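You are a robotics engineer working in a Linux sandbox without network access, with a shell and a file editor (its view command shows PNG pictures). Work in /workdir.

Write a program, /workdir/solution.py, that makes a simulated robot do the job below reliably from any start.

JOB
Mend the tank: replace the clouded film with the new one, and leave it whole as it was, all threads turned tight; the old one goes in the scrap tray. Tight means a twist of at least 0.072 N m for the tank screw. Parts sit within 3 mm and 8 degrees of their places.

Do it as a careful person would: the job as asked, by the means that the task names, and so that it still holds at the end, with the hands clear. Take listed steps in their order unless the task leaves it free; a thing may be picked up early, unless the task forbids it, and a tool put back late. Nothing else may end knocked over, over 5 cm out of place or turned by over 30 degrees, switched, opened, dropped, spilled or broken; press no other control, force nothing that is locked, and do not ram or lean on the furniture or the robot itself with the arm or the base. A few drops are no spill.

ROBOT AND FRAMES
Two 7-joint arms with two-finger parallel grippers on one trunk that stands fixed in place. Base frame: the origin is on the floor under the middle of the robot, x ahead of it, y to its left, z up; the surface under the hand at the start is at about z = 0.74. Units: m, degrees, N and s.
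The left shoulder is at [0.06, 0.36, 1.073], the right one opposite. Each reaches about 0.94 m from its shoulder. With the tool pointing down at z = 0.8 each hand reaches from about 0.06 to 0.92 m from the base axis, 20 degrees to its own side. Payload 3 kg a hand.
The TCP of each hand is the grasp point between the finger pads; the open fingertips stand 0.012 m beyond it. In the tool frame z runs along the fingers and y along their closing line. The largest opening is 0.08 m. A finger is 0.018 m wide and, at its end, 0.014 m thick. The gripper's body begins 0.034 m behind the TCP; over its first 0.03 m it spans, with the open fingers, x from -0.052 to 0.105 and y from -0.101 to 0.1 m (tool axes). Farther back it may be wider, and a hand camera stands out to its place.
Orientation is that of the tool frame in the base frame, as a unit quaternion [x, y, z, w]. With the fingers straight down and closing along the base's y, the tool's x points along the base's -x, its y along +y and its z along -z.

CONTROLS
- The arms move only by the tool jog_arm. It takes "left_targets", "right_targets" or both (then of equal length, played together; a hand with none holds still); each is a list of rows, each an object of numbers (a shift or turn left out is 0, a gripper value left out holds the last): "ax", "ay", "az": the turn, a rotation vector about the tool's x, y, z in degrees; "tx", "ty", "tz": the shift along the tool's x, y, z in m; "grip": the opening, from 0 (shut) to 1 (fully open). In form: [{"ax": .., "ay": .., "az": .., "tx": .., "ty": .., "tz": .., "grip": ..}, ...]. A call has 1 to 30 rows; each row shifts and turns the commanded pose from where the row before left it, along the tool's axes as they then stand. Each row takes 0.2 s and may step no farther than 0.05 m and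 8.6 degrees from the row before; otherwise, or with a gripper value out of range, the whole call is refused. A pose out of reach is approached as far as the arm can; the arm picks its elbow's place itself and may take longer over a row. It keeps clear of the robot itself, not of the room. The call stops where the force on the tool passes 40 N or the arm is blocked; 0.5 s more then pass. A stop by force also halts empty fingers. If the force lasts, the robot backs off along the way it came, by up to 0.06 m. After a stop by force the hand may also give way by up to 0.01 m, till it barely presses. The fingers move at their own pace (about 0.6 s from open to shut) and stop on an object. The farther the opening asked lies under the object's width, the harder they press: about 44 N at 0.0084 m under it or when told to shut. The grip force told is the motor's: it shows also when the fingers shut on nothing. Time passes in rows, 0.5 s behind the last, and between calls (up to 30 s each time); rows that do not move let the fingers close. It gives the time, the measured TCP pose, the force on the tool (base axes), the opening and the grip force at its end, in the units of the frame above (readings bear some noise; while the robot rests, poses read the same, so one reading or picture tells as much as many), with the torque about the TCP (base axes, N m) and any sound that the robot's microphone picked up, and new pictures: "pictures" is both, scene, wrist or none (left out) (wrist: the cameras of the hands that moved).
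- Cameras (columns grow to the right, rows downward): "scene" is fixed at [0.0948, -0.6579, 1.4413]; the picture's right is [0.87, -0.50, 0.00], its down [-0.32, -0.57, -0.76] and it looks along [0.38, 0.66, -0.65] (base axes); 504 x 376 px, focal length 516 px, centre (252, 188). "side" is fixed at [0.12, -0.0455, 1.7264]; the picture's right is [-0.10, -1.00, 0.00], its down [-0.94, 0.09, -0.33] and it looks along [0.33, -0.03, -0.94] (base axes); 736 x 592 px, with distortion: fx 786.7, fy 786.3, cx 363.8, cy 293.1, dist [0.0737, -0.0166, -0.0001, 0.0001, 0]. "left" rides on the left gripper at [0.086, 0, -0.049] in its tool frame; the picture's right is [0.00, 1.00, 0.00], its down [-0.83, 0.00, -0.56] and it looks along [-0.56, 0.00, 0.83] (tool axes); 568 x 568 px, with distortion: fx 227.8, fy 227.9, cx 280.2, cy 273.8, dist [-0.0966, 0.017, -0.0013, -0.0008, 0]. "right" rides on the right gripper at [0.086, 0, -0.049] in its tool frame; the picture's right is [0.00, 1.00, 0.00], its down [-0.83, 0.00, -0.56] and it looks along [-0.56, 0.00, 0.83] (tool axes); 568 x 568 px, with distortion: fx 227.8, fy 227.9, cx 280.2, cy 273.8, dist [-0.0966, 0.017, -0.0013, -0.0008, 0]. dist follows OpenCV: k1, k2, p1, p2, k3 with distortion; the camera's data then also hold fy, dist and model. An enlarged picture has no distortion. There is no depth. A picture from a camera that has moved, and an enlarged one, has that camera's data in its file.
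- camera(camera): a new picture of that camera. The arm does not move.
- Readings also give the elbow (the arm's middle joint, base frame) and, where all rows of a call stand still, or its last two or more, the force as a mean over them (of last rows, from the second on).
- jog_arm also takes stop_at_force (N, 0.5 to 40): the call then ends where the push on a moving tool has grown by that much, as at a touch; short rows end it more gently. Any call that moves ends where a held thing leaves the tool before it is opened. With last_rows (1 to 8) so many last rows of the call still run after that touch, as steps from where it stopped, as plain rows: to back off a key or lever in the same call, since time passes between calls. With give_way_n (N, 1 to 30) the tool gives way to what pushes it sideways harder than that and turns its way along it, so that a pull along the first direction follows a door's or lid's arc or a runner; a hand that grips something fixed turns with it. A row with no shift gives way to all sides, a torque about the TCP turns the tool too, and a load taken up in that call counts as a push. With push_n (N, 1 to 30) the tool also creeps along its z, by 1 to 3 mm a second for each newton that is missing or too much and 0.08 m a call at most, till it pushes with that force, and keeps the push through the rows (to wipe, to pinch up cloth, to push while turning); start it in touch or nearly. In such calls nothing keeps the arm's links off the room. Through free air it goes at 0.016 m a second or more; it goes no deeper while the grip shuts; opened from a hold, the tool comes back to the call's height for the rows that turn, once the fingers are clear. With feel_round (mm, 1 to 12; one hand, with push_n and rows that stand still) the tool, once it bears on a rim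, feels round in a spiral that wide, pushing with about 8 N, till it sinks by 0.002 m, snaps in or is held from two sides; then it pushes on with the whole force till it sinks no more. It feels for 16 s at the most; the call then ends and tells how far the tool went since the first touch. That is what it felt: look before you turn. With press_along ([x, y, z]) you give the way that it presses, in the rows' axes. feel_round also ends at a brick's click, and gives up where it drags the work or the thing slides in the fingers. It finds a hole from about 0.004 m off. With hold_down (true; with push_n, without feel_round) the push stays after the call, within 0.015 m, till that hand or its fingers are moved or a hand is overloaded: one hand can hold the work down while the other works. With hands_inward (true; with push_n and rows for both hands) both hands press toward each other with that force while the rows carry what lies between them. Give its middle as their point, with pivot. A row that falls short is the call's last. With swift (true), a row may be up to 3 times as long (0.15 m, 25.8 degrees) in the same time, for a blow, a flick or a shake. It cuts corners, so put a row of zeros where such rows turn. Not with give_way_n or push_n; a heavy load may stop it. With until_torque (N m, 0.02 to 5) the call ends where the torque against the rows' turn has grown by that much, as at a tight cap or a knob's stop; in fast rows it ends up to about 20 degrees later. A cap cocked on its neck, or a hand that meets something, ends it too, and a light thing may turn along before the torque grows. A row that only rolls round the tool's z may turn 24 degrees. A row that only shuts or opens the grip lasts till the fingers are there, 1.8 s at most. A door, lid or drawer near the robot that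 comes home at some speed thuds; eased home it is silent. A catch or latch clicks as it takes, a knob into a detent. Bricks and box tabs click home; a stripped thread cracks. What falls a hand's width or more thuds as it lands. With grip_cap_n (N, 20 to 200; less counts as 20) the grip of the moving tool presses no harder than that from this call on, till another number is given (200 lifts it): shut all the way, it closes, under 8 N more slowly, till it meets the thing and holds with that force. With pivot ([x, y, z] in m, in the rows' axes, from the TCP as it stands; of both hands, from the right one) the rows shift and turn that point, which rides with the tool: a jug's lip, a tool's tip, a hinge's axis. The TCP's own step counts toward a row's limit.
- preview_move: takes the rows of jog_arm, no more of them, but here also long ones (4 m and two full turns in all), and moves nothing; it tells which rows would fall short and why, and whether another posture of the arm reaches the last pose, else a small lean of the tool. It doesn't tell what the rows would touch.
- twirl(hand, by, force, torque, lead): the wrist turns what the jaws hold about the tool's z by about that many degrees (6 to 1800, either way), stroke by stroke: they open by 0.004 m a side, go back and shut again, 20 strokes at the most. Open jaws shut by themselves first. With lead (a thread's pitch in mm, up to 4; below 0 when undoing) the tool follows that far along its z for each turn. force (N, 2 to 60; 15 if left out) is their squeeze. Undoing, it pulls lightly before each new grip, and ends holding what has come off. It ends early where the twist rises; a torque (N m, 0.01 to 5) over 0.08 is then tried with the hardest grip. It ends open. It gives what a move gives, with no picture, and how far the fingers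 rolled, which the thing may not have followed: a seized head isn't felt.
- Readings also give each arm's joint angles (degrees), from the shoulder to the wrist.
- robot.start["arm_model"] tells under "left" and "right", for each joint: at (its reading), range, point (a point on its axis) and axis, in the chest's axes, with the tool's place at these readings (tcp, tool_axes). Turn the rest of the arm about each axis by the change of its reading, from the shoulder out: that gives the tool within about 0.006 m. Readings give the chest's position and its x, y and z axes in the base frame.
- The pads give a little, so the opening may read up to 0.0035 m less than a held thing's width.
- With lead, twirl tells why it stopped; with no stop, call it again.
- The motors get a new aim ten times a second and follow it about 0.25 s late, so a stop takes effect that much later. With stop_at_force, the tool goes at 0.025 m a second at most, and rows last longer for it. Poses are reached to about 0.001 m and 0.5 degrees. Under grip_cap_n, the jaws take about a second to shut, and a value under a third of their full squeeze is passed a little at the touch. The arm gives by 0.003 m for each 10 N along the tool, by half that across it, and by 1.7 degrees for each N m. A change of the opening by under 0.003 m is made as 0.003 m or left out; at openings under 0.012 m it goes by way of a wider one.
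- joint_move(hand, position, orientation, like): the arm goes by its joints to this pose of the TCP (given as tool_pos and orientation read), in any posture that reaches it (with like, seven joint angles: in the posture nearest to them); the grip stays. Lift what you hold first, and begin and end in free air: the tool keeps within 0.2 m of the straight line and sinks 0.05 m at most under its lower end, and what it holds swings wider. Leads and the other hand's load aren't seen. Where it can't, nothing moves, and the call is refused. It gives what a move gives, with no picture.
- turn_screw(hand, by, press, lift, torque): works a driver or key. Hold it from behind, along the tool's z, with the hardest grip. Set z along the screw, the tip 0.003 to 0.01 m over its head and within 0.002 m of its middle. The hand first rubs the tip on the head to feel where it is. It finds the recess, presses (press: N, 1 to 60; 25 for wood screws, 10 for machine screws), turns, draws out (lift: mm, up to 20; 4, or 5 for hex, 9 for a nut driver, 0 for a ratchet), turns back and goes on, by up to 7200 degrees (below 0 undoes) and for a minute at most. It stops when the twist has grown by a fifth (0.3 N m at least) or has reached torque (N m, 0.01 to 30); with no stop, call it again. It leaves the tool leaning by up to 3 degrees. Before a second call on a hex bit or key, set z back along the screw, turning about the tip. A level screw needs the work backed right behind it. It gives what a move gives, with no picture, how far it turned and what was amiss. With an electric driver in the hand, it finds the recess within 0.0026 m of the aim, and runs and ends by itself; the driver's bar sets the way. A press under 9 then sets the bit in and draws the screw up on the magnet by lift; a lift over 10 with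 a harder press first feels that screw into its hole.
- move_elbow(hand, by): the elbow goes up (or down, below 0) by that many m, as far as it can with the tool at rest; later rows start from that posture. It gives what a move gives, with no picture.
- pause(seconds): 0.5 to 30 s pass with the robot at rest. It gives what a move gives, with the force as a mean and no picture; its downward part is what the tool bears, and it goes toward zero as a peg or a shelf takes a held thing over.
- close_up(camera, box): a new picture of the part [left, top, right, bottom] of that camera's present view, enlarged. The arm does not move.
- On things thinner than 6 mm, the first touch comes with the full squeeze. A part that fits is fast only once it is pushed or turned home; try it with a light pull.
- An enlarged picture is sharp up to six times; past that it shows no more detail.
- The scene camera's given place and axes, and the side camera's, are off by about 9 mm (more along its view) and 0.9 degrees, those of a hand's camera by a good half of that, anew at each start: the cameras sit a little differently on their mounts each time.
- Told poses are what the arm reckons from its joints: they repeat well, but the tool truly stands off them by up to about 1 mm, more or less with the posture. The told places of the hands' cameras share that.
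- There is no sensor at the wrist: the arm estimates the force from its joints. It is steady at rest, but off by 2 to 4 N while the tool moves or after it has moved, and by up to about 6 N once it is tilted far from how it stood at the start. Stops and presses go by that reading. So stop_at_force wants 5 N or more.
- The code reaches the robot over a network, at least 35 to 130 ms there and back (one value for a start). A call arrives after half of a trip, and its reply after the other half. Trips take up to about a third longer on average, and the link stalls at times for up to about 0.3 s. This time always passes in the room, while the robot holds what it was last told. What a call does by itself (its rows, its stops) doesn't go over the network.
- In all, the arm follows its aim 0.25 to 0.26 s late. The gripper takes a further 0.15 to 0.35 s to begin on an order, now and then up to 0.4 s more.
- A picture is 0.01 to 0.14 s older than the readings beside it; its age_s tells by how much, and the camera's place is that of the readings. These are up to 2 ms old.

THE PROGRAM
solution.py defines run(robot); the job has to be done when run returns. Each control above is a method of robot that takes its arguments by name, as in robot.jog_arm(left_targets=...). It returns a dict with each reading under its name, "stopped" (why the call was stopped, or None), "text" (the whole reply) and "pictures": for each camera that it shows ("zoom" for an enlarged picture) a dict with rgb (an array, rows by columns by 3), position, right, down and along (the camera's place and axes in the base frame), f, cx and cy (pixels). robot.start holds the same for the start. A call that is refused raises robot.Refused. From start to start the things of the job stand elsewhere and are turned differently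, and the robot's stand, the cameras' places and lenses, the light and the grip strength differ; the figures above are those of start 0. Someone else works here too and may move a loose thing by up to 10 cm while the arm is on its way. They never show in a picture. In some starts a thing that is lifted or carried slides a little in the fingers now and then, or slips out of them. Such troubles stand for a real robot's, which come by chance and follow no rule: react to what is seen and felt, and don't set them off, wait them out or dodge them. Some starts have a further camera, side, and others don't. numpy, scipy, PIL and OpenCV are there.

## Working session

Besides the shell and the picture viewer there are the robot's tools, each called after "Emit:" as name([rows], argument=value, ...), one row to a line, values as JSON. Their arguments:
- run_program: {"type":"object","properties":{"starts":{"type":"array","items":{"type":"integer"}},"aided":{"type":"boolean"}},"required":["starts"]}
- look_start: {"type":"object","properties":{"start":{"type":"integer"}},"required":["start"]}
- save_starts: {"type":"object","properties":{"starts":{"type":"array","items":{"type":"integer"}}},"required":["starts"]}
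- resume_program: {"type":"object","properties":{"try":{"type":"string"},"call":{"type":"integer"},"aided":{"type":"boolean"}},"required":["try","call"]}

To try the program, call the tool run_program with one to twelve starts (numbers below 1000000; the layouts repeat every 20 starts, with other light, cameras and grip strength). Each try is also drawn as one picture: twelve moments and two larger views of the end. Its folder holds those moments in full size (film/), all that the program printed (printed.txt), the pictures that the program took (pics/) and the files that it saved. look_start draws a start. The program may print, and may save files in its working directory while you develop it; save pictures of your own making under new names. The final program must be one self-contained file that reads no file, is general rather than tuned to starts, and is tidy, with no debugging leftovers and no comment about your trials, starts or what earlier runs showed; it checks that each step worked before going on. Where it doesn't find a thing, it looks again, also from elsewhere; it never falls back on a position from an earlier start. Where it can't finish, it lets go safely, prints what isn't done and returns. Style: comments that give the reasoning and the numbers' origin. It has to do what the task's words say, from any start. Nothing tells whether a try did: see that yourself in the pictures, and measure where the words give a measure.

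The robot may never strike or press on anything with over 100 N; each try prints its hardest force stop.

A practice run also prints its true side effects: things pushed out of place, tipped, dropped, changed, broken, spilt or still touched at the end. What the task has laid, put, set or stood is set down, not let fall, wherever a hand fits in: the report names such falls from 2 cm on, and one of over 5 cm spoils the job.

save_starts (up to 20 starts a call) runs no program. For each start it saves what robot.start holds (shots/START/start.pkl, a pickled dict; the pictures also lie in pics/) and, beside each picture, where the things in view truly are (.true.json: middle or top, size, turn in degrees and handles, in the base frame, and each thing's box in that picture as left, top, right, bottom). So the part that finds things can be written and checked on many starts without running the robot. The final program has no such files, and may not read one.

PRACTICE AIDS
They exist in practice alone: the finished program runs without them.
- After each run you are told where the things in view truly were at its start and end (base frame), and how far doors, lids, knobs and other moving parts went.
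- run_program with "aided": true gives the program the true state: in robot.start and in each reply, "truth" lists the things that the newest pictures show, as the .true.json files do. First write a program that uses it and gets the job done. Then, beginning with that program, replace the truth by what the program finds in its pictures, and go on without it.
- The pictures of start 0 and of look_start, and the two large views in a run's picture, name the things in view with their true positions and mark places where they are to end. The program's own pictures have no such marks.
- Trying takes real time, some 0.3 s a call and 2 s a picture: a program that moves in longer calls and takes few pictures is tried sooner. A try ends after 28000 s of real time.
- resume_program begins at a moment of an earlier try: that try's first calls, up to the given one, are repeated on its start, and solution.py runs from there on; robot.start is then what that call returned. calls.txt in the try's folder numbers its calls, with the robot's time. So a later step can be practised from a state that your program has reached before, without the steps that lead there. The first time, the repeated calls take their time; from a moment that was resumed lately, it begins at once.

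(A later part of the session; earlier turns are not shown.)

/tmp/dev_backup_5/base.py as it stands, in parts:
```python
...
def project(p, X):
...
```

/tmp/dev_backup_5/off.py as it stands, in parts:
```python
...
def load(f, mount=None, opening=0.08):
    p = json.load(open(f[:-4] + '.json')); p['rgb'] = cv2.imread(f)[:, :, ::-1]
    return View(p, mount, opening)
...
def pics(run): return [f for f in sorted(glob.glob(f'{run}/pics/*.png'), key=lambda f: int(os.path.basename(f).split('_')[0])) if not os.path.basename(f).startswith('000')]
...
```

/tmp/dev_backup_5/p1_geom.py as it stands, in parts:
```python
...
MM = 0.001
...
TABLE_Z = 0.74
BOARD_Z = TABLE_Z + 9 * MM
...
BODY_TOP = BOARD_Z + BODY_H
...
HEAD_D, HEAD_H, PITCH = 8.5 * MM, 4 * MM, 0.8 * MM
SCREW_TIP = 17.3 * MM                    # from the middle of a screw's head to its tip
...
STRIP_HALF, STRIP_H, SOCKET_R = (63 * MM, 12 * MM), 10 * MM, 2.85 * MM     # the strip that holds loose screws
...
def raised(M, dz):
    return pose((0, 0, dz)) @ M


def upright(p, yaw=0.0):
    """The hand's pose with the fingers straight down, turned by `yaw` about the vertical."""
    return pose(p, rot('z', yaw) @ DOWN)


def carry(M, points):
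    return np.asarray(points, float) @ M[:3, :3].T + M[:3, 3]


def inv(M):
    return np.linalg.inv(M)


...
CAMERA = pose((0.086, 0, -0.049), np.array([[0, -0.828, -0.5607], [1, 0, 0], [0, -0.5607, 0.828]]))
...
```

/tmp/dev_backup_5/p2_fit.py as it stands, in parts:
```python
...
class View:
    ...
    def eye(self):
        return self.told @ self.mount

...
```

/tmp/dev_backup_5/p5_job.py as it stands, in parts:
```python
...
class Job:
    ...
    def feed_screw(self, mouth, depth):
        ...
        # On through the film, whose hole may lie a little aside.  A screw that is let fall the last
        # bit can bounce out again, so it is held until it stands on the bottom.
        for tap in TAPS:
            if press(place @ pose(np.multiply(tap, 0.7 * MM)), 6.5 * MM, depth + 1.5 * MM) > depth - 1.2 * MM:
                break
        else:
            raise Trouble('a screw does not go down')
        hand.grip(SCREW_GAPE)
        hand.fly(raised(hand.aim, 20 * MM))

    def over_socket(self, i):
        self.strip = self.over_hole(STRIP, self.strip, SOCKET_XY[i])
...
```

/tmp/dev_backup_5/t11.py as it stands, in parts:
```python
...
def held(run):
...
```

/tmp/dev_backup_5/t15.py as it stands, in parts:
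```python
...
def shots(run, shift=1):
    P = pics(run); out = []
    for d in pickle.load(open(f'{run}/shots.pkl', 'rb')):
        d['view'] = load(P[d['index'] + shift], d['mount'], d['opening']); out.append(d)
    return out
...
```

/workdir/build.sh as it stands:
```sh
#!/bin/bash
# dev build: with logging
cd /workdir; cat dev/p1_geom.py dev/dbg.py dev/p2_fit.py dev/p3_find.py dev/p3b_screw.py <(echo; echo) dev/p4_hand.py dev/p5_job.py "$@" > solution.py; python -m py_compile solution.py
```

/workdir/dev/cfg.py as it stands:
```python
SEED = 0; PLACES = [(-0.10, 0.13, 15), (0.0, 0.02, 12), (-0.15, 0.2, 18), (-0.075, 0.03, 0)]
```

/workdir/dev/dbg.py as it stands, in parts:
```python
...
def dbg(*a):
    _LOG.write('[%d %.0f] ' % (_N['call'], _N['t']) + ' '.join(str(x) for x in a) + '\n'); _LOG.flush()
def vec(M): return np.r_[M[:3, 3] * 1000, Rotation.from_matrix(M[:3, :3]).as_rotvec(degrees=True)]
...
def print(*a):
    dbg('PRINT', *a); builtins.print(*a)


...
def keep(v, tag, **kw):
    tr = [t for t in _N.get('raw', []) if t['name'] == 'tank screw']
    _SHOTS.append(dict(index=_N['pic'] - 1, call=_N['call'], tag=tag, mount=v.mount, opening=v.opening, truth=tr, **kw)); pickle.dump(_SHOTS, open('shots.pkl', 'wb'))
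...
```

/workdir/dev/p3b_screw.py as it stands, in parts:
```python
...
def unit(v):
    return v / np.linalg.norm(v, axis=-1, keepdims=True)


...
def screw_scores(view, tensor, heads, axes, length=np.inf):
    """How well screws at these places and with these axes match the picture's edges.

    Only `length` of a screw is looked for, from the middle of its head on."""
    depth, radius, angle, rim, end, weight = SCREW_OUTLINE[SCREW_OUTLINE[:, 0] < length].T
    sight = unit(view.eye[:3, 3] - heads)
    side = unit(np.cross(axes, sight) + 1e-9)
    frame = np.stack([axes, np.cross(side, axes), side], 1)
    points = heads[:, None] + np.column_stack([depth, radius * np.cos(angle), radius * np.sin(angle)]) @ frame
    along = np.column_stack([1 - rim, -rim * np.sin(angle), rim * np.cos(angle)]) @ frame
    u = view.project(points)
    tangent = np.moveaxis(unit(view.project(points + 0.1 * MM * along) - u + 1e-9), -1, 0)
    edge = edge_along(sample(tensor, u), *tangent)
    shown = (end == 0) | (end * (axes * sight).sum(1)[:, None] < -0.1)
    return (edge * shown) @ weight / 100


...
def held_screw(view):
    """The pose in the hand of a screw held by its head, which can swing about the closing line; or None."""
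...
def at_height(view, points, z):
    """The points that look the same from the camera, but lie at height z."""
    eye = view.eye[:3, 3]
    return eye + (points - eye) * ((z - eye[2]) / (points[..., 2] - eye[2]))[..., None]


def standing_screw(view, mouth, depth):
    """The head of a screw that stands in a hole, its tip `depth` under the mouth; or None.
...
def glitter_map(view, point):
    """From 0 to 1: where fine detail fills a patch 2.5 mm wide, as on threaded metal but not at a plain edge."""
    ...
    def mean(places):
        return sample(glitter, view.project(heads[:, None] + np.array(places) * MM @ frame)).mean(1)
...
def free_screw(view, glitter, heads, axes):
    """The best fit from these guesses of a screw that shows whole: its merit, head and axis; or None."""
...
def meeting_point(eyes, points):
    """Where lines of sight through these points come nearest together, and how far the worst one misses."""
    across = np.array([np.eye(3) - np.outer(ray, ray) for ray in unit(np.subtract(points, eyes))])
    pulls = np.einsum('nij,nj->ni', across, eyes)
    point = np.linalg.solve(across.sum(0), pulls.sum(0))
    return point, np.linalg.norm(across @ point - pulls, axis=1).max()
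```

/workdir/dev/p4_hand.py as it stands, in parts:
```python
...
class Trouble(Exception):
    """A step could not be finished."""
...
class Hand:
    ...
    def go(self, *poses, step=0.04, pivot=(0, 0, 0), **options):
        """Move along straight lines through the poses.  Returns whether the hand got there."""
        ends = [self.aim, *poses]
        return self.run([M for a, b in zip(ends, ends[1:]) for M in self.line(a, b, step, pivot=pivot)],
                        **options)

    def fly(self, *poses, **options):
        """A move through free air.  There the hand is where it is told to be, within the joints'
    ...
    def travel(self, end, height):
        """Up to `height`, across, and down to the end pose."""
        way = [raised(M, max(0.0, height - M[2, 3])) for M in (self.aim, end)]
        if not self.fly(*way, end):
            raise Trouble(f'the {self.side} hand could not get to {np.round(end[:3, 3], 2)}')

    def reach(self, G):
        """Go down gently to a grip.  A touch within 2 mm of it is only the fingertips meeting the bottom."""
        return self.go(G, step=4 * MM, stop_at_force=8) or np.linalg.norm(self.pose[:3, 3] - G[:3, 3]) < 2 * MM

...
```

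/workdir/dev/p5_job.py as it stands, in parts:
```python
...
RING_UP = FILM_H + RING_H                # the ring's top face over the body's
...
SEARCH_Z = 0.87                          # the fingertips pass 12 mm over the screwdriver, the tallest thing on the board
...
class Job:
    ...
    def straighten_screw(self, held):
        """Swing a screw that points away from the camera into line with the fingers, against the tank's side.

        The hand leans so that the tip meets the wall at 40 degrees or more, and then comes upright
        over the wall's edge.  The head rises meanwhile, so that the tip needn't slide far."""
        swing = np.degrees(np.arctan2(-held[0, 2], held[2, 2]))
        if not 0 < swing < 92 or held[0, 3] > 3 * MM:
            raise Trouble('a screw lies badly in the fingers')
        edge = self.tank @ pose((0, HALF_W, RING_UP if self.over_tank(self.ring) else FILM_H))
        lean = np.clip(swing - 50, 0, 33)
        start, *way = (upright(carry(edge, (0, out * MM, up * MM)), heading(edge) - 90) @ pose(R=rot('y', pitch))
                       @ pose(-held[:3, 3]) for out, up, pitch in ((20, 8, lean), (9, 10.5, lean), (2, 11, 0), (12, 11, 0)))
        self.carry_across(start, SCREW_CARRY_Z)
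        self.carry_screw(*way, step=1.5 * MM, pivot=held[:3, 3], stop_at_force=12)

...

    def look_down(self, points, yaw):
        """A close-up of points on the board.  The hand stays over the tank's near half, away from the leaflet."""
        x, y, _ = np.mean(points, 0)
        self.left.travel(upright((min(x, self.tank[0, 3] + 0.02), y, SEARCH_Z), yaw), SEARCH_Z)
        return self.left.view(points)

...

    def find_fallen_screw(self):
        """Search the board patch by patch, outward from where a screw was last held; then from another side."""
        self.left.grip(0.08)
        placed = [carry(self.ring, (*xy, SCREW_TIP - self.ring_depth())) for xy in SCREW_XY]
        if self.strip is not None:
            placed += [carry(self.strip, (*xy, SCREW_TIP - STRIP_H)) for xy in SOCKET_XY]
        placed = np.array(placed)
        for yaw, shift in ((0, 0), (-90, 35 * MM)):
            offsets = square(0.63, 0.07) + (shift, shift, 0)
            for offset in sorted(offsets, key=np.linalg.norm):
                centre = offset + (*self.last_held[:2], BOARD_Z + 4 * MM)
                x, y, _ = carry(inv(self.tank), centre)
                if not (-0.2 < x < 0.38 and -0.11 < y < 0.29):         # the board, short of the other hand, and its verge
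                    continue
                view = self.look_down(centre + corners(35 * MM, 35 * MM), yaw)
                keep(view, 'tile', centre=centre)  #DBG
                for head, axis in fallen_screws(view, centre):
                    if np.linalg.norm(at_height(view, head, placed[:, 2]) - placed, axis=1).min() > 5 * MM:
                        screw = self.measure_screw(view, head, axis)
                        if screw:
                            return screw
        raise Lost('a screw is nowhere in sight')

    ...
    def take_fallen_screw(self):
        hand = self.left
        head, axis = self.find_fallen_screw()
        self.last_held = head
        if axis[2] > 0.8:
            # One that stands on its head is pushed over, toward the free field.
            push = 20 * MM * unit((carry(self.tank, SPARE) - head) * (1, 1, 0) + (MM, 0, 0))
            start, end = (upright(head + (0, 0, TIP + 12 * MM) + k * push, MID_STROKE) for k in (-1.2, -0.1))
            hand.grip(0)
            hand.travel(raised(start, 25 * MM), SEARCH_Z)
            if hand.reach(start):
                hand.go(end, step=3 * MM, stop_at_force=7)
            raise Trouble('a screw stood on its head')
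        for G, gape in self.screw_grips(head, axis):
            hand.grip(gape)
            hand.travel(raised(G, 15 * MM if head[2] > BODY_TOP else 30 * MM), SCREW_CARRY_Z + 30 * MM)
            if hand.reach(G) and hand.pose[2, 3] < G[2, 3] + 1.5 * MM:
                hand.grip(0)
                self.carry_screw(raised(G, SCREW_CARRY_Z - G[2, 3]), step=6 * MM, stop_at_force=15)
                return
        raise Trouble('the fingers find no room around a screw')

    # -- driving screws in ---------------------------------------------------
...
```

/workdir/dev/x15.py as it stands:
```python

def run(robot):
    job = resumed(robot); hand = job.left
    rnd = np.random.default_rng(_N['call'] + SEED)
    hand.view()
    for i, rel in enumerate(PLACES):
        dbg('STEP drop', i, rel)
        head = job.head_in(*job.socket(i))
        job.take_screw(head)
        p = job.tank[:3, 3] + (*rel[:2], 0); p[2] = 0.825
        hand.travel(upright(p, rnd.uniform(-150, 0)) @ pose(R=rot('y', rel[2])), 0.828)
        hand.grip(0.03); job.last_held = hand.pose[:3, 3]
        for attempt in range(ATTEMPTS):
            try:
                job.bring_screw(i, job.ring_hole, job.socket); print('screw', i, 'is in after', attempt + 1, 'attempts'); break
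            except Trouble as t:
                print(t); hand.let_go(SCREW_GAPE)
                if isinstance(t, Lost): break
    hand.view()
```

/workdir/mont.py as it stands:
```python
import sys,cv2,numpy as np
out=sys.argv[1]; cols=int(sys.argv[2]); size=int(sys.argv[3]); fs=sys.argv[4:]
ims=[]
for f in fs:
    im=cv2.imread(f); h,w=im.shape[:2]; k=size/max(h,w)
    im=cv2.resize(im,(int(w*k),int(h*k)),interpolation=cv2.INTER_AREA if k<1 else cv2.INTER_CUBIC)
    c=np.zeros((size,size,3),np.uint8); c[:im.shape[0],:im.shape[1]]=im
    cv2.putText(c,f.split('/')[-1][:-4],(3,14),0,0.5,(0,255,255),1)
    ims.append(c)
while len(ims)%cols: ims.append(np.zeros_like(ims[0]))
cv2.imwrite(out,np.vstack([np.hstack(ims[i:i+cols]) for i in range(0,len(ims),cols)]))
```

```bash
cd /workdir; grep -E "STEP|PRINT|SCREW|MEASURED|stopped|truth" runs/033_start25/log.txt | sed -E "s/ +/ /g; s/\[ /[/g; s/ \]/]/g; s/'//g; s/\((film|bluecl|clouded|resint),[^)]*\),?//g; s/tanksc,//g; s/err \[[^]]*\] //; s/M \[[^]]*\] //; s/\{stop_at_force[^}]*\} //; s/\(the readings.*//" | grep -v "truth \[\]" | cut -c1-190 | head -120
```

```text
[341 629] truth [([0.345,0.292,0.758],157.0,0),([0.345,0.19,0.758],-63.0,0),([0.344,0.223,0.758],-110.0,0),([0.344,0.258,0.758],-67.0,0),]
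[341 629] STEP drop 0 (-0.1, 0.13, 15)
[356 650] truth [([0.431,0.15,0.752],24.0,80)]
[376 681] MEASURED 4 [431.47 144.86 748.56] [0.1 1. -0.] miss 0.98 length 16.5
[379 690] l 8 at [431.7 145.1 761.4] yaw -95 F [1.5 -0.9 1.1] open 17.5/0 J7 -116.1 {stopped: "stopped in row 8 (left hand): the force on the tool changed by as much as was asked; the comman
[382 697] l 8 at [432.1 152.4 770.3] yaw -186 F [0.8 -0.2 0.4] open 27.7/0 J7 -198.8 {stopped: stopped in row 6 (left hand): the force on the tool passed its limit at 40 N 
[385 706] l 8 at [431.7 152.1 770.1] yaw -6 F [2. -0.6 1.3] open 27.7/0 J7 -28.9 {stopped: "stopped in row 7 (left hand): the force on the tool changed by as much as was asked; the commanded
[388 713] l 8 at [432.4 151.2 761.1] yaw -96 F [1.5 -0.3 0.8] open 17.5/0 J7 -116.6 {stopped: stopped in row 8 (left hand): the force on the tool passed its limit at 40 N 
[391 721] l 8 at [438.8 151.5 761.5] yaw -186 F [0.9 -1. 0.7] open 27.7/0 J7 -197.0 {stopped: stopped in row 8 (left hand): the force on the tool passed its limit at 40 N 
[394 730] l 8 at [425.9 153.1 770.2] yaw -6 F [1. 0.7 1.5] open 27.7/0 J7 -28.8 {stopped: "stopped in row 6 (left hand): the force on the tool changed by as much as was asked; the commanded 
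[397 737] l 8 at [431.7 139.2 761.2] yaw -95 F [1.3 0.6 2.3] open 17.8/0 J7 -112.4 {stopped: "stopped in row 8 (left hand): the force on the tool changed by as much as was asked; the command
[400 744] l 8 at [425.4 152.7 770.3] yaw -186 F [2.6 0.1 0.3] open 27.7/0 J7 -194.3 {stopped: "stopped in row 7 (left hand): the force on the tool changed by as much as was asked; the comman
[403 754] l 8 at [438.1 151.9 761.4] yaw -5 F [1.5 -0.3 0.8] open 27.7/0 J7 -28.8 {stopped: stopped in row 8 (left hand): the force on the tool passed its limit at 40 N 
[403 754] PRINT the fingers find no room around a screw
[408 760] truth [([0.482,0.084,0.819],-52.0,80),([0.346,0.19,0.758],-63.0,0),([0.345,0.223,0.758],-111.0,0),([0.346,0.258,0.758],-68.0,0),]
[413 765] truth [([0.344,0.299,0.792],-52.0,80)]
[419 773] truth [([0.344,0.299,0.762],-52.0,80)]
[476 850] MEASURED 4 [335.88 299.02 764.16] [0.99 0.09 -0.14] miss 0.13 length 17.0
[484 864] truth [([0.485,0.069,0.806],-145.0,83)]
[484 864] SCREW score 0.36 head [482.41 79.06 806.83] axis [0.11 -0.78 -0.62] held [1.36 -0.1 8.58 1.27 -51.21 0.61]
[489 877] truth [([0.486,0.069,0.806],-144.0,83)]
[489 877] SCREW score 0.35 head [483.29 78.47 806.06] axis [0.11 -0.77 -0.63] held [0.42 -0.1 9.1 1.15 -50.95 0.55]
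[494 890] PRINT a screw does not swing into line
[499 896] truth [([0.392,0.048,0.752],-27.0,80)]
[519 925] MEASURED 4 [386.86 45.41 751.62] [0.84 0.51 -0.15] miss 1.30 length 17.0
[522 931] l 8 at [387.4 45.9 761.2] yaw 31 F [2.5 0.4 0.4] open 17.8/0 J7 22.6 {stopped: "stopped in row 8 (left hand): the force on the tool changed by as much as was asked; the commanded p
[527 941] truth [([0.483,0.072,0.808],-142.0,81)]
[527 941] SCREW score 0.40 head [481.75 78.19 806.81] axis [0.28 -0.79 -0.55] held [0.24 0.28 9.83 -7.16 -56.31 -3.84]
[532 954] SCREW score 0.40 head [482.09 78.15 807.43] axis [0.28 -0.79 -0.54] held [0.07 0.28 9.94 -7.21 -56.66 -3.9]
[538 967] PRINT a screw does not swing into line
[543 973] truth [([0.388,0.046,0.752],-28.0,80)]
[563 1002] MEASURED 4 [382.3 43.78 751.49] [0.86 0.49 -0.17] miss 1.38 length 17.1
[571 1017] truth [([0.484,0.071,0.808],-139.0,80)]
[571 1017] SCREW score 0.38 head [483.2 77.71 807.38] axis [0.27 -0.81 -0.51] held [-0.07 0.35 9.36 -6.98 -58.64 -3.93]
[576 1030] SCREW score 0.38 head [482.38 77.86 807.56] axis [-0.01 -0.82 -0.57] held [-0.03 -0.25 9.47 7.7 -55.02 4.02]
[581 1042] PRINT a screw does not swing into line
[586 1049] truth [([0.39,0.047,0.752],-29.0,80)]
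[606 1078] MEASURED 4 [384.03 44.41 751.61] [0.87 0.46 -0.18] miss 1.36 length 17.3
[614 1093] truth [([0.484,0.072,0.808],-138.0,80)]
[614 1093] SCREW score 0.38 head [482.4 79.43 807.39] axis [-0. -0.85 -0.52] held [1.39 -0.18 9.13 7.51 -57.83 4.16]
[619 1106] truth [([0.484,0.072,0.807],-139.0,80)]
[619 1106] SCREW score 0.38 head [481.72 79.45 807.1] axis [0. -0.82 -0.58] held [1.31 -0.2 9.3 7.12 -54.1 3.64]
[624 1118] PRINT a screw does not swing into line
[629 1125] truth [([0.389,0.046,0.752],-30.0,80)]
[649 1154] MEASURED 4 [383.01 43.65 751.61] [0.87 0.46 -0.15] miss 1.08 length 17.0
[657 1169] truth [([0.484,0.071,0.809],-146.0,82)]
[657 1169] SCREW score 0.39 head [482.3 76.96 807.29] axis [-0. -0.82 -0.58] held [-0.67 -0.17 10.14 7.48 -53.96 3.82]
[662 1181] truth [([0.483,0.071,0.808],-145.0,81)]
[662 1181] SCREW score 0.37 head [482.03 78.18 807.73] axis [0.28 -0.82 -0.51] held [0.71 0.4 9.1 -6.76 -59. -3.83]
[667 1194] PRINT a screw does not swing into line
[669 1196] STEP drop 1 (0.0, 0.02, 12)
[672 1201] truth [([0.389,0.046,0.752],-31.0,80)]
[684 1216] truth [([0.543,0.045,0.78],-116.0,80)]
[704 1246] MEASURED 4 [546.95 38.69 781.18] [-0.52 0.84 -0.16] miss 0.16 length 17.3
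[707 1253] l 4 at [547. 38.3 798.] yaw -58 F [2.2 1. 1.8] open 18.5/0 J7 -68.3 {stopped: "stopped in row 4 (left hand): the force on the tool changed by as much as was asked; the commanded p
[715 1274] l 23 at [385. 44.2 769.3] yaw 30 F [3. -0.3 0.5] open 18.2/36 J7 21.9 {stopped: "stopped in row 23 (left hand): the force on the tool changed by as much as was asked; the commande
[718 1277] PRINT a screw is no longer held by its head
[723 1284] truth [([0.39,0.045,0.752],-48.0,80),([0.393,0.049,0.755],-136.0,101)]
[814 1408] PRINT the left hand could not get to [0.24 -0.1 0.87]
[839 1447] MEASURED 3 [383.42 41.35 754.18] [0.83 0.53 -0.18] miss 0.33 length 17.2
[842 1453] l 8 at [383.4 41.2 769.9] yaw 32 F [3. 0.4 2.6] open 18.5/0 J7 100.3 {stopped: "stopped in row 8 (left hand): the force on the tool changed by as much as was asked; the commanded 
[845 1462] l 8 at [384.1 41.3 770.2] yaw -147 F [2.3 -0.1 2.2] open 18.5/0 J7 -62.1 {stopped: "stopped in row 8 (left hand): the force on the tool changed by as much as was asked; the comman
[848 1470] l 8 at [389.6 45.5 770.4] yaw -58 F [2.6 0.2 1.9] open 28.4/0 J7 16.7 {stopped: "stopped in row 8 (left hand): the force on the tool changed by as much as was asked; the commanded
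[856 1486] truth [([0.578,-0.037,0.806],-164.0,81),([0.403,0.056,0.752],32.0,81)]
[856 1486] SCREW score 0.31 head [575.52 -26.39 808.85] axis [0.13 -0.98 -0.13] held [-3.06 0.07 7.2 2.26 -82.34 1.97]
[861 1500] truth [([0.578,-0.03,0.8],-125.0,4),]
[861 1500] SCREW score 0.59 head [576.62 -27.01 808.51] axis [0.01 -0.09 -1.] held [-4.22 0.01 7.79 0.3 -5.28 0.01]
[865 1504] truth [([0.576,-0.025,0.799],-125.0,2)]
[865 1504] SCREW score 0.57 head [575.59 -23.22 808.13] axis [-0.01 0.01 -1.] held [-4.19 -0.02 7.69 0.69 -4.19 0.03]
[869 1509] truth [([0.577,-0.025,0.8],-125.0,1)]
[869 1509] SCREW score 0.55 head [575.67 -23.82 808.83] axis [-0. -0. -1.] held [-4.23 -0.05 7.67 0.64 -4.06 0.02]
[873 1513] truth [([0.576,-0.024,0.8],-125.0,1)]
[873 1513] SCREW score 0.55 head [575.56 -22.62 808.29] axis [-0.01 -0. -1.] held [-4.38 0. 7.75 0.89 -4.1 0.03]
[877 1517] truth [([0.576,-0.024,0.8],-125.0,2)]
[877 1517] SCREW score 0.55 head [574.7 -22.31 808.48] axis [-0.01 0. -1.] held [-4.24 -0.01 7.59 0.92 -3.74 0.03]
[880 1520] truth [([0.578,-0.024,0.791],-125.0,1)]
[880 1520] SCREW score 0.41 head [576.92 -21.72 801.22] axis [0.03 -0.1 -0.99] held [-3.59 -0.06 6.79 0.49 -9.75 0.04]
[885 1527] truth [([0.578,-0.024,0.784],-125.0,0)]
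[885 1527] PRINT screw 1 is in after 3 attempts
[885 1527] STEP drop 2 (-0.15, 0.2, 18)
[900 1548] truth [([0.389,0.223,0.752],-85.0,80),]
[920 1578] MEASURED 3 [393.12 221.16 754.] [-0.91 0.42 -0.05] miss 1.07 length 15.8
[928 1593] truth [([0.577,0.081,0.807],-142.0,84)]
[928 1593] SCREW score 0.33 head [577.54 76.38 809.79] axis [-0.24 0.97 -0.08] held [-0.42 0.14 7.62 3.4 85.47 -3.14]
[931 1604] l 23 at [383.5 43.5 762.6] yaw 30 F [3.3 -0.6 1.5] open 7.9/36 J7 101.0 {stopped: "stopped in row 23 (left hand): the force on the tool changed by as much as was asked; the comman
[933 1606] PRINT a screw lies badly in the fingers
[938 1613] truth [([0.38,0.041,0.752],-24.0,80)]
[958 1643] MEASURED 4 [399.15 63.11 753.84] [0.49 -0.86 -0.16] miss 0.19 length 16.9
[961 1651] l 8 at [399.5 63.3 769.9] yaw -60 F [3. 1.2 1.4] open 17.5/0 J7 -54.6 {stopped: "stopped in row 8 (left hand): the force on the tool changed by as much as was asked; the commanded
[969 1669] l 23 at [384.3 43.2 770.2] yaw 30 F [1.5 -0.8 1.8] open 18.2/35 J7 30.5 {stopped: "stopped in row 22 (left hand): the force on the tool changed by as much as was asked; the comman
[972 1672] PRINT a screw is no longer held by its head
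[977 1679] truth [([0.378,0.04,0.752],-27.0,80),([0.379,0.053,0.758],38.0,180)]
[997 1709] MEASURED 3 [384.26 44.47 754.1] [-0.85 -0.51 -0.12] miss 0.36 length 16.9
[1000 1719] l 8 at [383.8 44.1 780.1] yaw -149 F [2.6 0.3 1.9] open 18.2/0 J7 -147.0 {stopped: "stopped in row 6 (left hand): the force on the tool changed by as much as was asked; the comma
[1003 1727] l 8 at [383.6 43.3 780.1] yaw 31 F [2.9 0.3 1.8] open 17.8/0 J7 23.9 {stopped: "stopped in row 5 (left hand): the force on the tool changed by as much as was asked; the commanded
[1011 1747] l 23 at [384.2 44.5 780.4] yaw 30 F [2.8 -0.3 1.3] open 18.2/36 J7 23.6 {stopped: "stopped in row 19 (left hand): the force on the tool changed by as much as was asked; the comma
[1013 1750] PRINT a screw is no longer held by its head
[1018 1756] truth [([0.408,0.042,0.752],-20.0,80),([0.376,0.052,0.758],35.0,180)]
[1038 1785] MEASURED 4 [410.83 49.19 753.59] [-0.49 -0.86 -0.12] miss 0.55 length 16.6
[1046 1802] truth [([0.58,0.069,0.806],20.0,81)]
[1046 1802] SCREW score 0.43 head [577.75 77.94 808.62] axis [0.19 -0.97 -0.15] held [1.08 -0.04 9.06 -1.07 -81.58 -0.92]
[1051 1816] truth [([0.579,0.076,0.8],54.0,8)]
[1051 1816] SCREW score 0.59 head [578.58 77.79 808.25] axis [0.03 -0.14 -0.99] held [0.33 0.02 9.13 -0.27 -7.78 -0.02]
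[1054 1820] truth [([0.579,0.076,0.793],55.0,0)]
[1054 1820] SCREW score 0.59 head [578.21 77.18 801.12] axis [0. 0. -1.] held [0.09 -0.01 9.29 -0.44 -7.78 -0.03]
[1059 1825] truth [([0.578,0.076,0.784],55.0,0),([0.377,0.052,0.758],35.0,180)]
[1059 1825] PRINT screw 2 is in after 4 attempts
[1059 1825] STEP drop 3 (-0.075, 0.03, 0)
[1075 1845] truth [([0.454,0.057,0.759],-5.0,0)]
[1095 1874] MEASURED 4 [453.37 57.84 766.77] [-0.29 -0.02 -0.96] miss 0.55 length 11.3
[1103 1889] truth [([0.484,-0.024,0.8],-85.0,2)]
[1103 1889] SCREW score 0.62 head [483.97 -22.97 807.25] axis [-0.02 -0.02 -1.] held [-0.12 0.01 9.39 1.51 -0.76 0.01]
[1106 1892] truth [([0.484,-0.024,0.793],-85.0,1)]
[1106 1892] SCREW score 0.60 head [483.58 -22.44 801.45] axis [-0. -0.01 -1.] held [0.2 0.02 9.16 1.57 -0.96 0.01]
[1111 1897] truth [([0.484,-0.024,0.784],-85.0,0)]
[1111 1897] PRINT screw 3 is in after 1 attempts
```

```bash
cd /workdir; grep -E "FREE|MEASURED" runs/033_start25/log.txt | sed -E "s/ +/ /g; s/\[ /[/g; s/ \]/]/g" | head -24; cd runs/033_start25; python ../../mont.py ../../v/a.png 4 450 $(ls fit_3[67]*_free.jpg | head -4) $(ls fit_5[01]*_free.jpg | head -4) fit_484_screw.jpg fit_527_screw.jpg fit_856_screw.jpg fit_1046_screw.jpg
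```

```text
[367 664] FREE score 0.02 shine 0.41 head [476. 116.09 752.89] axis [0.35 0.93 -0.08]
[367 664] FREE score 0.02 shine 0.15 head [447.1 120.24 782.43] axis [0.2 0.95 -0.24]
[367 664] FREE score 0.19 shine 0.81 head [430.17 143.06 752.43] axis [0.1 0.98 -0.19]
[367 664] FREE score 0.16 shine 0.93 head [413.59 147.75 780.84] axis [0.39 0.75 -0.53]
[370 672] FREE score 0.11 shine 0.78 head [430.64 144.53 745.06] axis [0.12 0.97 0.21]
[373 676] FREE score 0.24 shine 0.95 head [431.06 144.41 749.83] axis [0.27 0.85 -0.46]
[376 681] FREE score 0.30 shine 0.86 head [429.95 143.81 752.35] axis [0.13 0.98 -0.15]
[376 681] MEASURED 4 [431.47 144.86 748.56] [0.1 1. -0.] miss 0.98 length 16.5
[419 773] FREE score 0.06 shine 0.41 head [478.05 115.88 751.74] axis [0.29 0.95 -0.07]
[419 773] FREE score 0.07 shine 0.47 head [454.4 121.51 783.41] axis [0.29 0.96 -0.07]
[422 776] FREE score 0.02 shine 0.26 head [488.96 110.11 752.53] axis [-0.45 0.86 -0.24]
[422 776] FREE score 0.00 shine 0.11 head [465.98 123.8 782.] axis [0.89 -0.45 0.01]
[428 783] FREE score 0.00 shine 0.37 head [475.58 113.82 753.31] axis [0.59 0.75 -0.28]
[428 783] FREE score 0.00 shine 0.31 head [450.12 104.11 781.93] axis [0.6 0.77 -0.19]
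[431 787] FREE score 0.16 shine 0.89 head [347.59 191.64 763.08] axis [0.19 0.16 -0.97]
[431 787] FREE score 0.14 shine 0.89 head [331.11 182.11 795.84] axis [0.27 0.2 -0.94]
[437 794] FREE score 0.09 shine 0.29 head [481.02 32.43 753.25] axis [0.15 -0.95 -0.26]
[437 794] FREE score 0.10 shine 0.34 head [469.86 34.96 783.93] axis [-0.17 0.98 0.]
[437 794] FREE score 0.07 shine 0.38 head [479.71 120.36 752.05] axis [-0.17 -0.01 0.99]
[437 794] FREE score 0.08 shine 0.25 head [469.1 108.93 778.84] axis [0.55 -0.83 -0.09]
[440 799] FREE score 0.25 shine 0.71 head [343.96 190.98 769.73] axis [0.37 -0.12 -0.92]
[440 799] FREE score 0.22 shine 0.85 head [334.92 193.95 789.06] axis [0.32 -0.1 -0.94]
[440 799] FREE score 0.22 shine 0.90 head [348.37 224.51 759.98] axis [0.26 0.14 -0.96]
[440 799] FREE score 0.21 shine 0.84 head [336.28 223.27 782.75] axis [-0.29 -0.11 0.95]
```

View /workdir/v/a.png

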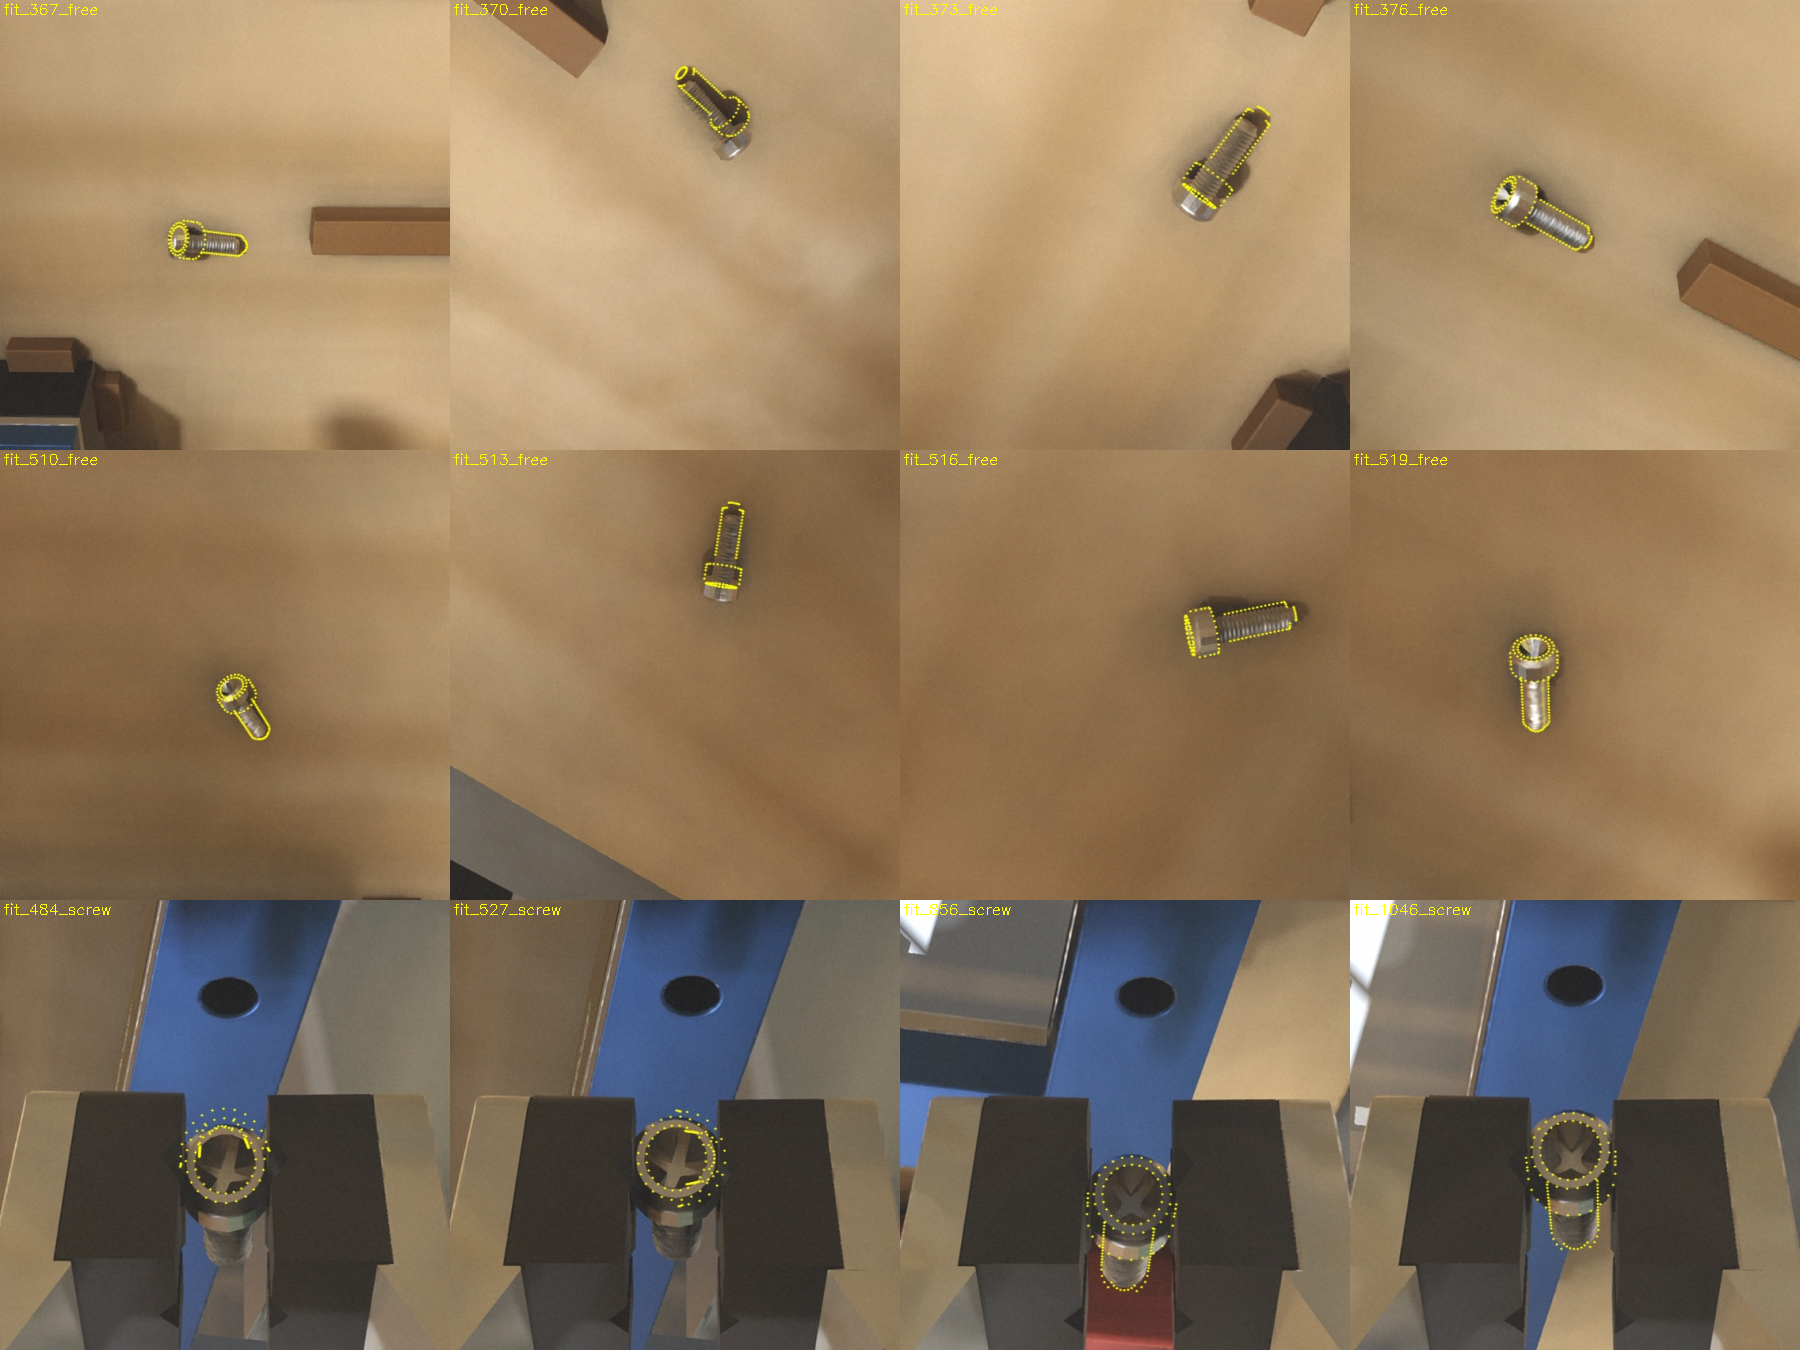

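```bash
cd /workdir; cat > dev/ed.py <<'EOF'
class Ed:
    def __init__(s, f): s.f = f; s.s = open(f).read()
    def rep(s, a, b):
        assert s.s.count(a) == 1, (s.s.count(a), a)
        s.s = s.s.replace(a, b); return s
    def between(s, a, b, new):
        assert s.s.count(a) == 1, (s.s.count(a), a)
        i = s.s.index(a); j = s.s.index(b, i); s.s = s.s[:i] + new + s.s[j:]; return s
    def save(s): open(s.f, 'w').write(s.s)
EOF
python - <<'EOF'
import sys; sys.path.insert(0, 'dev')
from ed import Ed
e = Ed('dev/p3b_screw.py')
e.rep('''    shown = (end == 0) | (end * (axes * sight).sum(1)[:, None] < -0.1)
    return (edge * shown) @ weight / 100
''', '''    head_on = -(axes * sight).sum(1)[:, None]
    shown = (end == 0) | (end * head_on > 0.1)
    # The head hides those points of the shank whose line of sight passes through its foot.
    slant = np.sqrt(1 - np.clip(head_on, 0.05, 1) ** 2) / np.clip(head_on, 0.05, 1)
    passes = np.hypot(radius * np.cos(angle) + (depth - 2.35 * MM) * slant, radius * np.sin(angle))
    shown &= (depth < 3 * MM) | (passes > 4.4 * MM)
    return (edge * shown) @ weight / 100
''').save()
e = Ed('dev/p4_hand.py')
e.rep("return self.go(G, step=4 * MM, stop_at_force=8)", "return self.go(G, step=2 * MM, stop_at_force=8)").save()
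e = Ed('dev/p5_job.py')
e.rep('''        swing = np.degrees(np.arctan2(-held[0, 2], held[2, 2]))
        if not 0 < swing < 92 or held[0, 3] > 3 * MM:
''', '''        if held[0, 2] > 0 or held[0, 3] > 3 * MM:
''')
e.rep("        lean = np.clip(swing - 50, 0, 33)\n", "")
e.rep("((20, 8, lean), (9, 10.5, lean),", "((20, 8, 33), (9, 10.5, 33),")
e.between("    def look_down(", "    def find_fallen_screw", '''    def look_down(self, points, side):
        """A close-up of points on the board, from where the camera would be with the hand over them at yaw `side`.

        The hand itself keeps to what the wrist can turn, and away from the leaflet, the trunk and the other arm."""
        yaw = np.clip(self.left.yaw(upright((0, 0, 0), side)), -170, 30)
        place = np.mean(points, 0) + (upright((0, 0, 0), side) - upright((0, 0, 0), yaw))[:3, :3] @ CAMERA[:3, 3]
        x, y = np.clip(place[:2] - self.tank[:2, 3], (-0.2, -0.12), (0.02, 0.35)) + self.tank[:2, 3]
        self.left.travel(upright((x, y, SEARCH_Z), yaw), SEARCH_Z)
        return self.left.view(points)

    def measure_screw(self, view, head, axis):
        """The head and axis of a screw seen in one picture, from two more; None if they show no screw.

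        They are taken from the head's side if possible: its recess is crisp, while from the tip's
        side the screw is easily mistaken for its shadow."""
        ray = at_height(view, head, np.arange(TABLE_Z, BODY_TOP + RING_UP + 20 * MM, 0.7 * MM))
        across = unit(np.cross(axis, ray[-1] - ray[0]))
        ways = Rotation.from_rotvec(np.radians(np.arange(-45, 46, 9))[:, None] * across).apply(axis)    # all look alike
        way = np.degrees(np.arctan2(axis[1], axis[0])) if abs(axis[2]) < 0.8 else -50
        eyes, heads, tips = [], [], []
        for turn in (50, -50, 130, -130):
            view = self.look_down(ray, way + turn)
            keep(view, 'side', ray=ray, ways=ways)  #DBG
            fit = free_screw(view, glitter_map(view, head), np.repeat(ray, len(ways), 0), np.tile(ways, (len(ray), 1)))
            if fit:
                eyes.append(view.eye[:3, 3])
                heads.append(fit[1])
                tips.append(fit[1] + SCREW_TIP * fit[2])
            if len(eyes) == 2:
                (head, miss), (tip, _) = meeting_point(eyes, heads), meeting_point(eyes, tips)
                dbg('MEASURED', len(eyes), head * 1000, unit(tip - head), 'miss %.2f length %.1f' % (miss * 1000, np.linalg.norm(tip - head) * 1000))  #DBG
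                axis = unit(tip - head)
                floor = BOARD_Z if self.over_board(head) else TABLE_Z
                head[2] = max(head[2], floor + HEAD_D / 2)
                return (head, axis) if miss < 2 * MM else None
        return None

    def over_board(self, point, verge=0.0):
        x, y, _ = carry(inv(self.tank), point)
        return abs(x) < 0.33 + verge and -0.095 - verge < y < 0.235 + verge

''')
e.rep('''                x, y, _ = carry(inv(self.tank), centre)
                if not (-0.2 < x < 0.38 and -0.11 < y < 0.29):         # the board, short of the other hand, and its verge
                    continue
''', '''                if not self.over_board(centre, 0.04) or centre[1] < self.tank[1, 3] - 0.22:
                    continue
''')
e.rep('''                return
        raise Trouble('the fingers find no room''', '''                return
            hand.fly(raised(hand.aim, 20 * MM))
        raise Trouble('the fingers find no room''')
e.save()
EOF
cat > dev/t21.py <<'EOF'
exec(open('/workdir/dev/t15.py').read().split("if __name__")[0])
def dbg_screw(view, head, axis, score, held=None, mouth=None): print('  %.2f' % score, vec(held) if held is not None else (head - mouth) * 1000)
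run = 'runs/033_start25'; P = pics(run); mount = pickle.load(open(f'{run}/shots.pkl', 'rb'))[0]['mount']
import re
n = 0
for f in P:
    v = load(f, mount, 0.008)
    # in-hand close-ups look at the fingertips
    u = v.project(carry(v.tool, (0, 0, 0.014)))
    if 'zoom' in f and np.linalg.norm(u - 284) < 30: print(os.path.basename(f), end=''); held_screw(v)
for run in ('runs/031_start25', 'runs/030_start30'):
  for d in shots(run):
    if d['tag'] == 'sweep': continue
    print(d['tag'], end=''); standing_screw(d['view'], d['mouth'], 0.0119 if 'ring' in d['tag'] else STRIP_H)
EOF
python dev/t21.py | paste - - | head -40
```

```text
392_zoom.png  0.07 [ 2.48 -0.61 10.84 -6.59 40.47  2.43]	409_zoom.png  0.09 [  1.1   -0.39   8.55  -2.9  111.49   4.27]
464_zoom.png  0.14 [  0.21  -0.79   6.72  -3.06 111.32   4.48]	537_zoom.png  0.40 [  0.47  -0.02   7.48  -0.76 -83.73  -0.69]
543_zoom.png  0.40 [  0.58   0.01   7.39  -0.63 -83.82  -0.57]	558_zoom.png  0.09 [  0.09   0.13   9.84  -1.37 110.14   1.96]
582_zoom.png  0.39 [  2.28   0.03   7.39  -0.05 -82.61  -0.04]	587_zoom.png  0.40 [  2.33   0.03   7.36  -0.13 -82.65  -0.11]
604_zoom.png  0.07 [  2.22   0.73   9.89  -0.85 110.94   1.23]	628_zoom.png  0.39 [  1.96   0.05   7.06   0.97 -81.68   0.84]
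633_zoom.png  0.39 [  2.35   0.03   6.8    0.97 -81.46   0.84]	648_zoom.png  0.10 [  0.87  -0.29   9.16  -3.18 111.13   4.64]
672_zoom.png  0.39 [  1.95   0.05   7.67   2.3  -81.75   1.99]	677_zoom.png  0.38 [  1.85   0.03   7.74   2.21 -81.76   1.91]
693_zoom.png  0.09 [  1.87  -0.57   6.42  -1.19 111.59   1.75]	716_zoom.png  0.38 [  1.55   0.02   7.51   2.83 -82.29   2.47]
721_zoom.png  0.40 [  2.25   0.03   7.1    1.95 -82.39   1.71]	920_zoom.png  0.34 [ -3.76   0.04   7.61   2.18 -82.14   1.9 ]
925_zoom.png  0.59 [-4.23 -0.01  7.79  0.16 -5.27  0.01]	929_zoom.png  0.58 [-4.18 -0.02  7.68  0.79 -4.23  0.03]
933_zoom.png  0.55 [-4.31 -0.05  7.73  0.66 -3.93  0.02]	937_zoom.png  0.55 [-4.58  0.01  7.86  0.97 -4.07  0.03]
941_zoom.png  0.55 [-4.18 -0.    7.53  0.97 -3.9   0.03]	944_zoom.png  0.45 [-4.67 -0.03  7.8   1.16 -4.21  0.04]
993_zoom.png  0.33 [-0.64  0.16  7.76  3.44 85.44 -3.18]	1113_zoom.png  0.44 [  0.97  -0.01   9.16  -0.94 -81.64  -0.81]
1119_zoom.png  0.59 [ 0.37  0.01  9.11 -0.42 -7.83 -0.03]	1122_zoom.png  0.60 [ 0.41 -0.    9.06 -0.33 -7.86 -0.02]
1171_zoom.png  0.62 [-0.12  0.01  9.39  1.54 -0.74  0.01]	1174_zoom.png  0.60 [-0.03  0.01  9.34  1.55 -1.17  0.02]
ring empty  -0.01 [-0.25  0.47  4.2 ]	strip full  0.35 [-0.21  1.74  8.44]
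strip empty  -0.05 [0.02 1.52 5.65]	ring full  0.35 [-0.13  0.22  6.01]
ring empty  -0.02 [-0.11  0.32  3.98]	strip full  0.34 [-0.24  0.51  7.36]
strip empty  -0.04 [-0.86  1.23  5.34]	ring full  0.32 [0.1  0.11 6.13]
ring empty  -0.01 [0.47 1.19 4.18]	strip full  0.35 [-0.75  1.01  8.39]
ring empty  -0.02 [0.05 0.77 4.58]	strip full  0.34 [-0.03  1.21  8.12]
ring empty  -0.01 [-0.37  0.61  4.48]	strip full  0.37 [-0.04  1.25  8.41]
strip empty  -0.05 [0.   1.37 5.68]	ring full  0.38 [-0.52  0.93  5.75]
ring empty  -0.01 [4.51 2.06 4.14]	strip full  0.36 [0.6  2.02 8.03]
strip empty  -0.05 [-0.47  1.46  5.71]	ring full  0.34 [-0.27  0.92  5.79]
ring empty  -0.02 [0.69 1.39 4.31]	strip full  0.35 [0.15 1.04 8.43]
```

```bash
cd /workdir; echo "SEED = 1; PLACES = [(-0.10, 0.13, 15), (0.0, 0.02, 12), (-0.165, 0.2, 18), (-0.07, 0.03, 20)]" > dev/cfg.py
./build.sh dev/state.py dev/cfg.py dev/x15.py
cat > R <<'EOF'
#!/bin/bash
# R run [from to]: recovery log
grep -E "STEP|PRINT|SCREW|MEASURED|stopped|truth" runs/$1/log.txt | awk -v a=${2:-0} -v b=${3:-99999} '{n=substr($1,2)+0; if(n>=a && n<=b) print}' | sed -E "s/ +/ /g; s/\[ /[/g; s/ \]/]/g; s/'//g; s/\((film|bluecl|clouded|resint),[^)]*\),?//g; s/tanksc,//g; s/err \[[^]]*\] //; s/M \[[^]]*\] //; s/F \[[^]]*\] //; s/\{stop_at_force[^}]*\} //; s/\(the readings.*//; s/head \[[^]]*\] axis \[[^]]*\] //; s/\{stopped: \"?stopped in row [0-9]+ \(left hand\): the force on the tool//; s/as much as was asked.*/asked/" | grep -v "truth \[\]" | cut -c1-170
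EOF
chmod +x R
```

```text
(no output)
```

Emit:
resume_program(try="026_start30", call=314, aided=true)

```text
start 30: the program ran to its end; ended at 1737 s after 656 calls; force stops 1, the hardest at 40 N; side effects: none; picture: runs/034_start30/film.png
truly, at the start (base frame, m): film middle [0.513, 0.386, 0.766], turned -170.0 degrees; blue clamp ring middle [0.53, 0.125, 0.782], turned -90.0 degrees; tank screw middle [0.483, 0.175, 0.78], turned -90.0 degrees; tank screw middle [0.483, 0.075, 0.78], turned -90.0 degrees; tank screw middle [0.577, 0.175, 0.78], turned -90.0 degrees; tank screw middle [0.577, 0.075, 0.78], turned -90.0 degrees; clouded film middle [0.53, 0.125, 0.783], turned -90.0 degrees; scrap tray top [0.5, -0.105, 0.753], turned 90.0 degrees; resin tank leaflet middle [0.754, 0.112, 0.873], turned -89.0 degrees; scrap tray middle [0.5, -0.105, 0.76], turned -90.0 degrees; resin tank body middle [0.53, 0.125, 0.769], turned -90.0 degrees; stubby screwdriver middle [0.335, -0.042, 0.797], turned 95.0 degrees; resin tank parts board middle [0.46, 0.125, 0.759], turned -90.0 degrees; folded teal t-shirt middle [0.477, 0.641, 0.769], turned -89.0 degrees; folded teal t-shirt middle [0.494, 0.646, 0.749], turned -91.0 degrees; teal work t-shirt middle [0.799, 0.515, 0.781], its own corners (two of the hem, then the upper outer ends) [[0.843, 0.651, 0.742], [0.817, 0.515, 0.741], [0.722, 0.601, 0.743], [0.878, 0.585, 0.741]], the middle of its top edge [0.79, 0.376, 0.749], 13% lying open
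truly, at the end (base frame, m): film middle [0.532, 0.124, 0.783], turned 90.0 degrees; blue clamp ring middle [0.532, 0.124, 0.782], turned -90.0 degrees; tank screw middle [0.485, 0.174, 0.784], turned -3.0 degrees; tank screw middle [0.485, 0.074, 0.784], turned -44.0 degrees; tank screw middle [0.579, 0.174, 0.784], turned 147.0 degrees; tank screw middle [0.563, 0.124, 0.78], turned -136.0 degrees; clouded film middle [0.499, -0.106, 0.761], turned 0.0 degrees; scrap tray top [0.501, -0.104, 0.753], turned 90.0 degrees; resin tank body middle [0.532, 0.124, 0.769], turned -90.0 degrees; resin tank parts board middle [0.462, 0.124, 0.759], turned -90.0 degrees; stubby screwdriver middle [0.336, -0.042, 0.797], turned 95.0 degrees; scrap tray middle [0.501, -0.104, 0.76], turned -90.0 degrees; resin tank leaflet middle [0.754, 0.112, 0.873], turned -89.0 degrees
a screw lies badly in the fingers
screw 0 is in after 2 attempts
the fingers find no room around a screw
the fingers find no room around a screw
the fingers find no room around a screw
the fingers find no room around a screw
the fingers find no room around a screw
the fingers find no room around a screw
a screw is no longer held by its head
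screw 2 is in after 2 attempts
a screw lies badly in the fingers
screw 3 is in after 2 attempts
```

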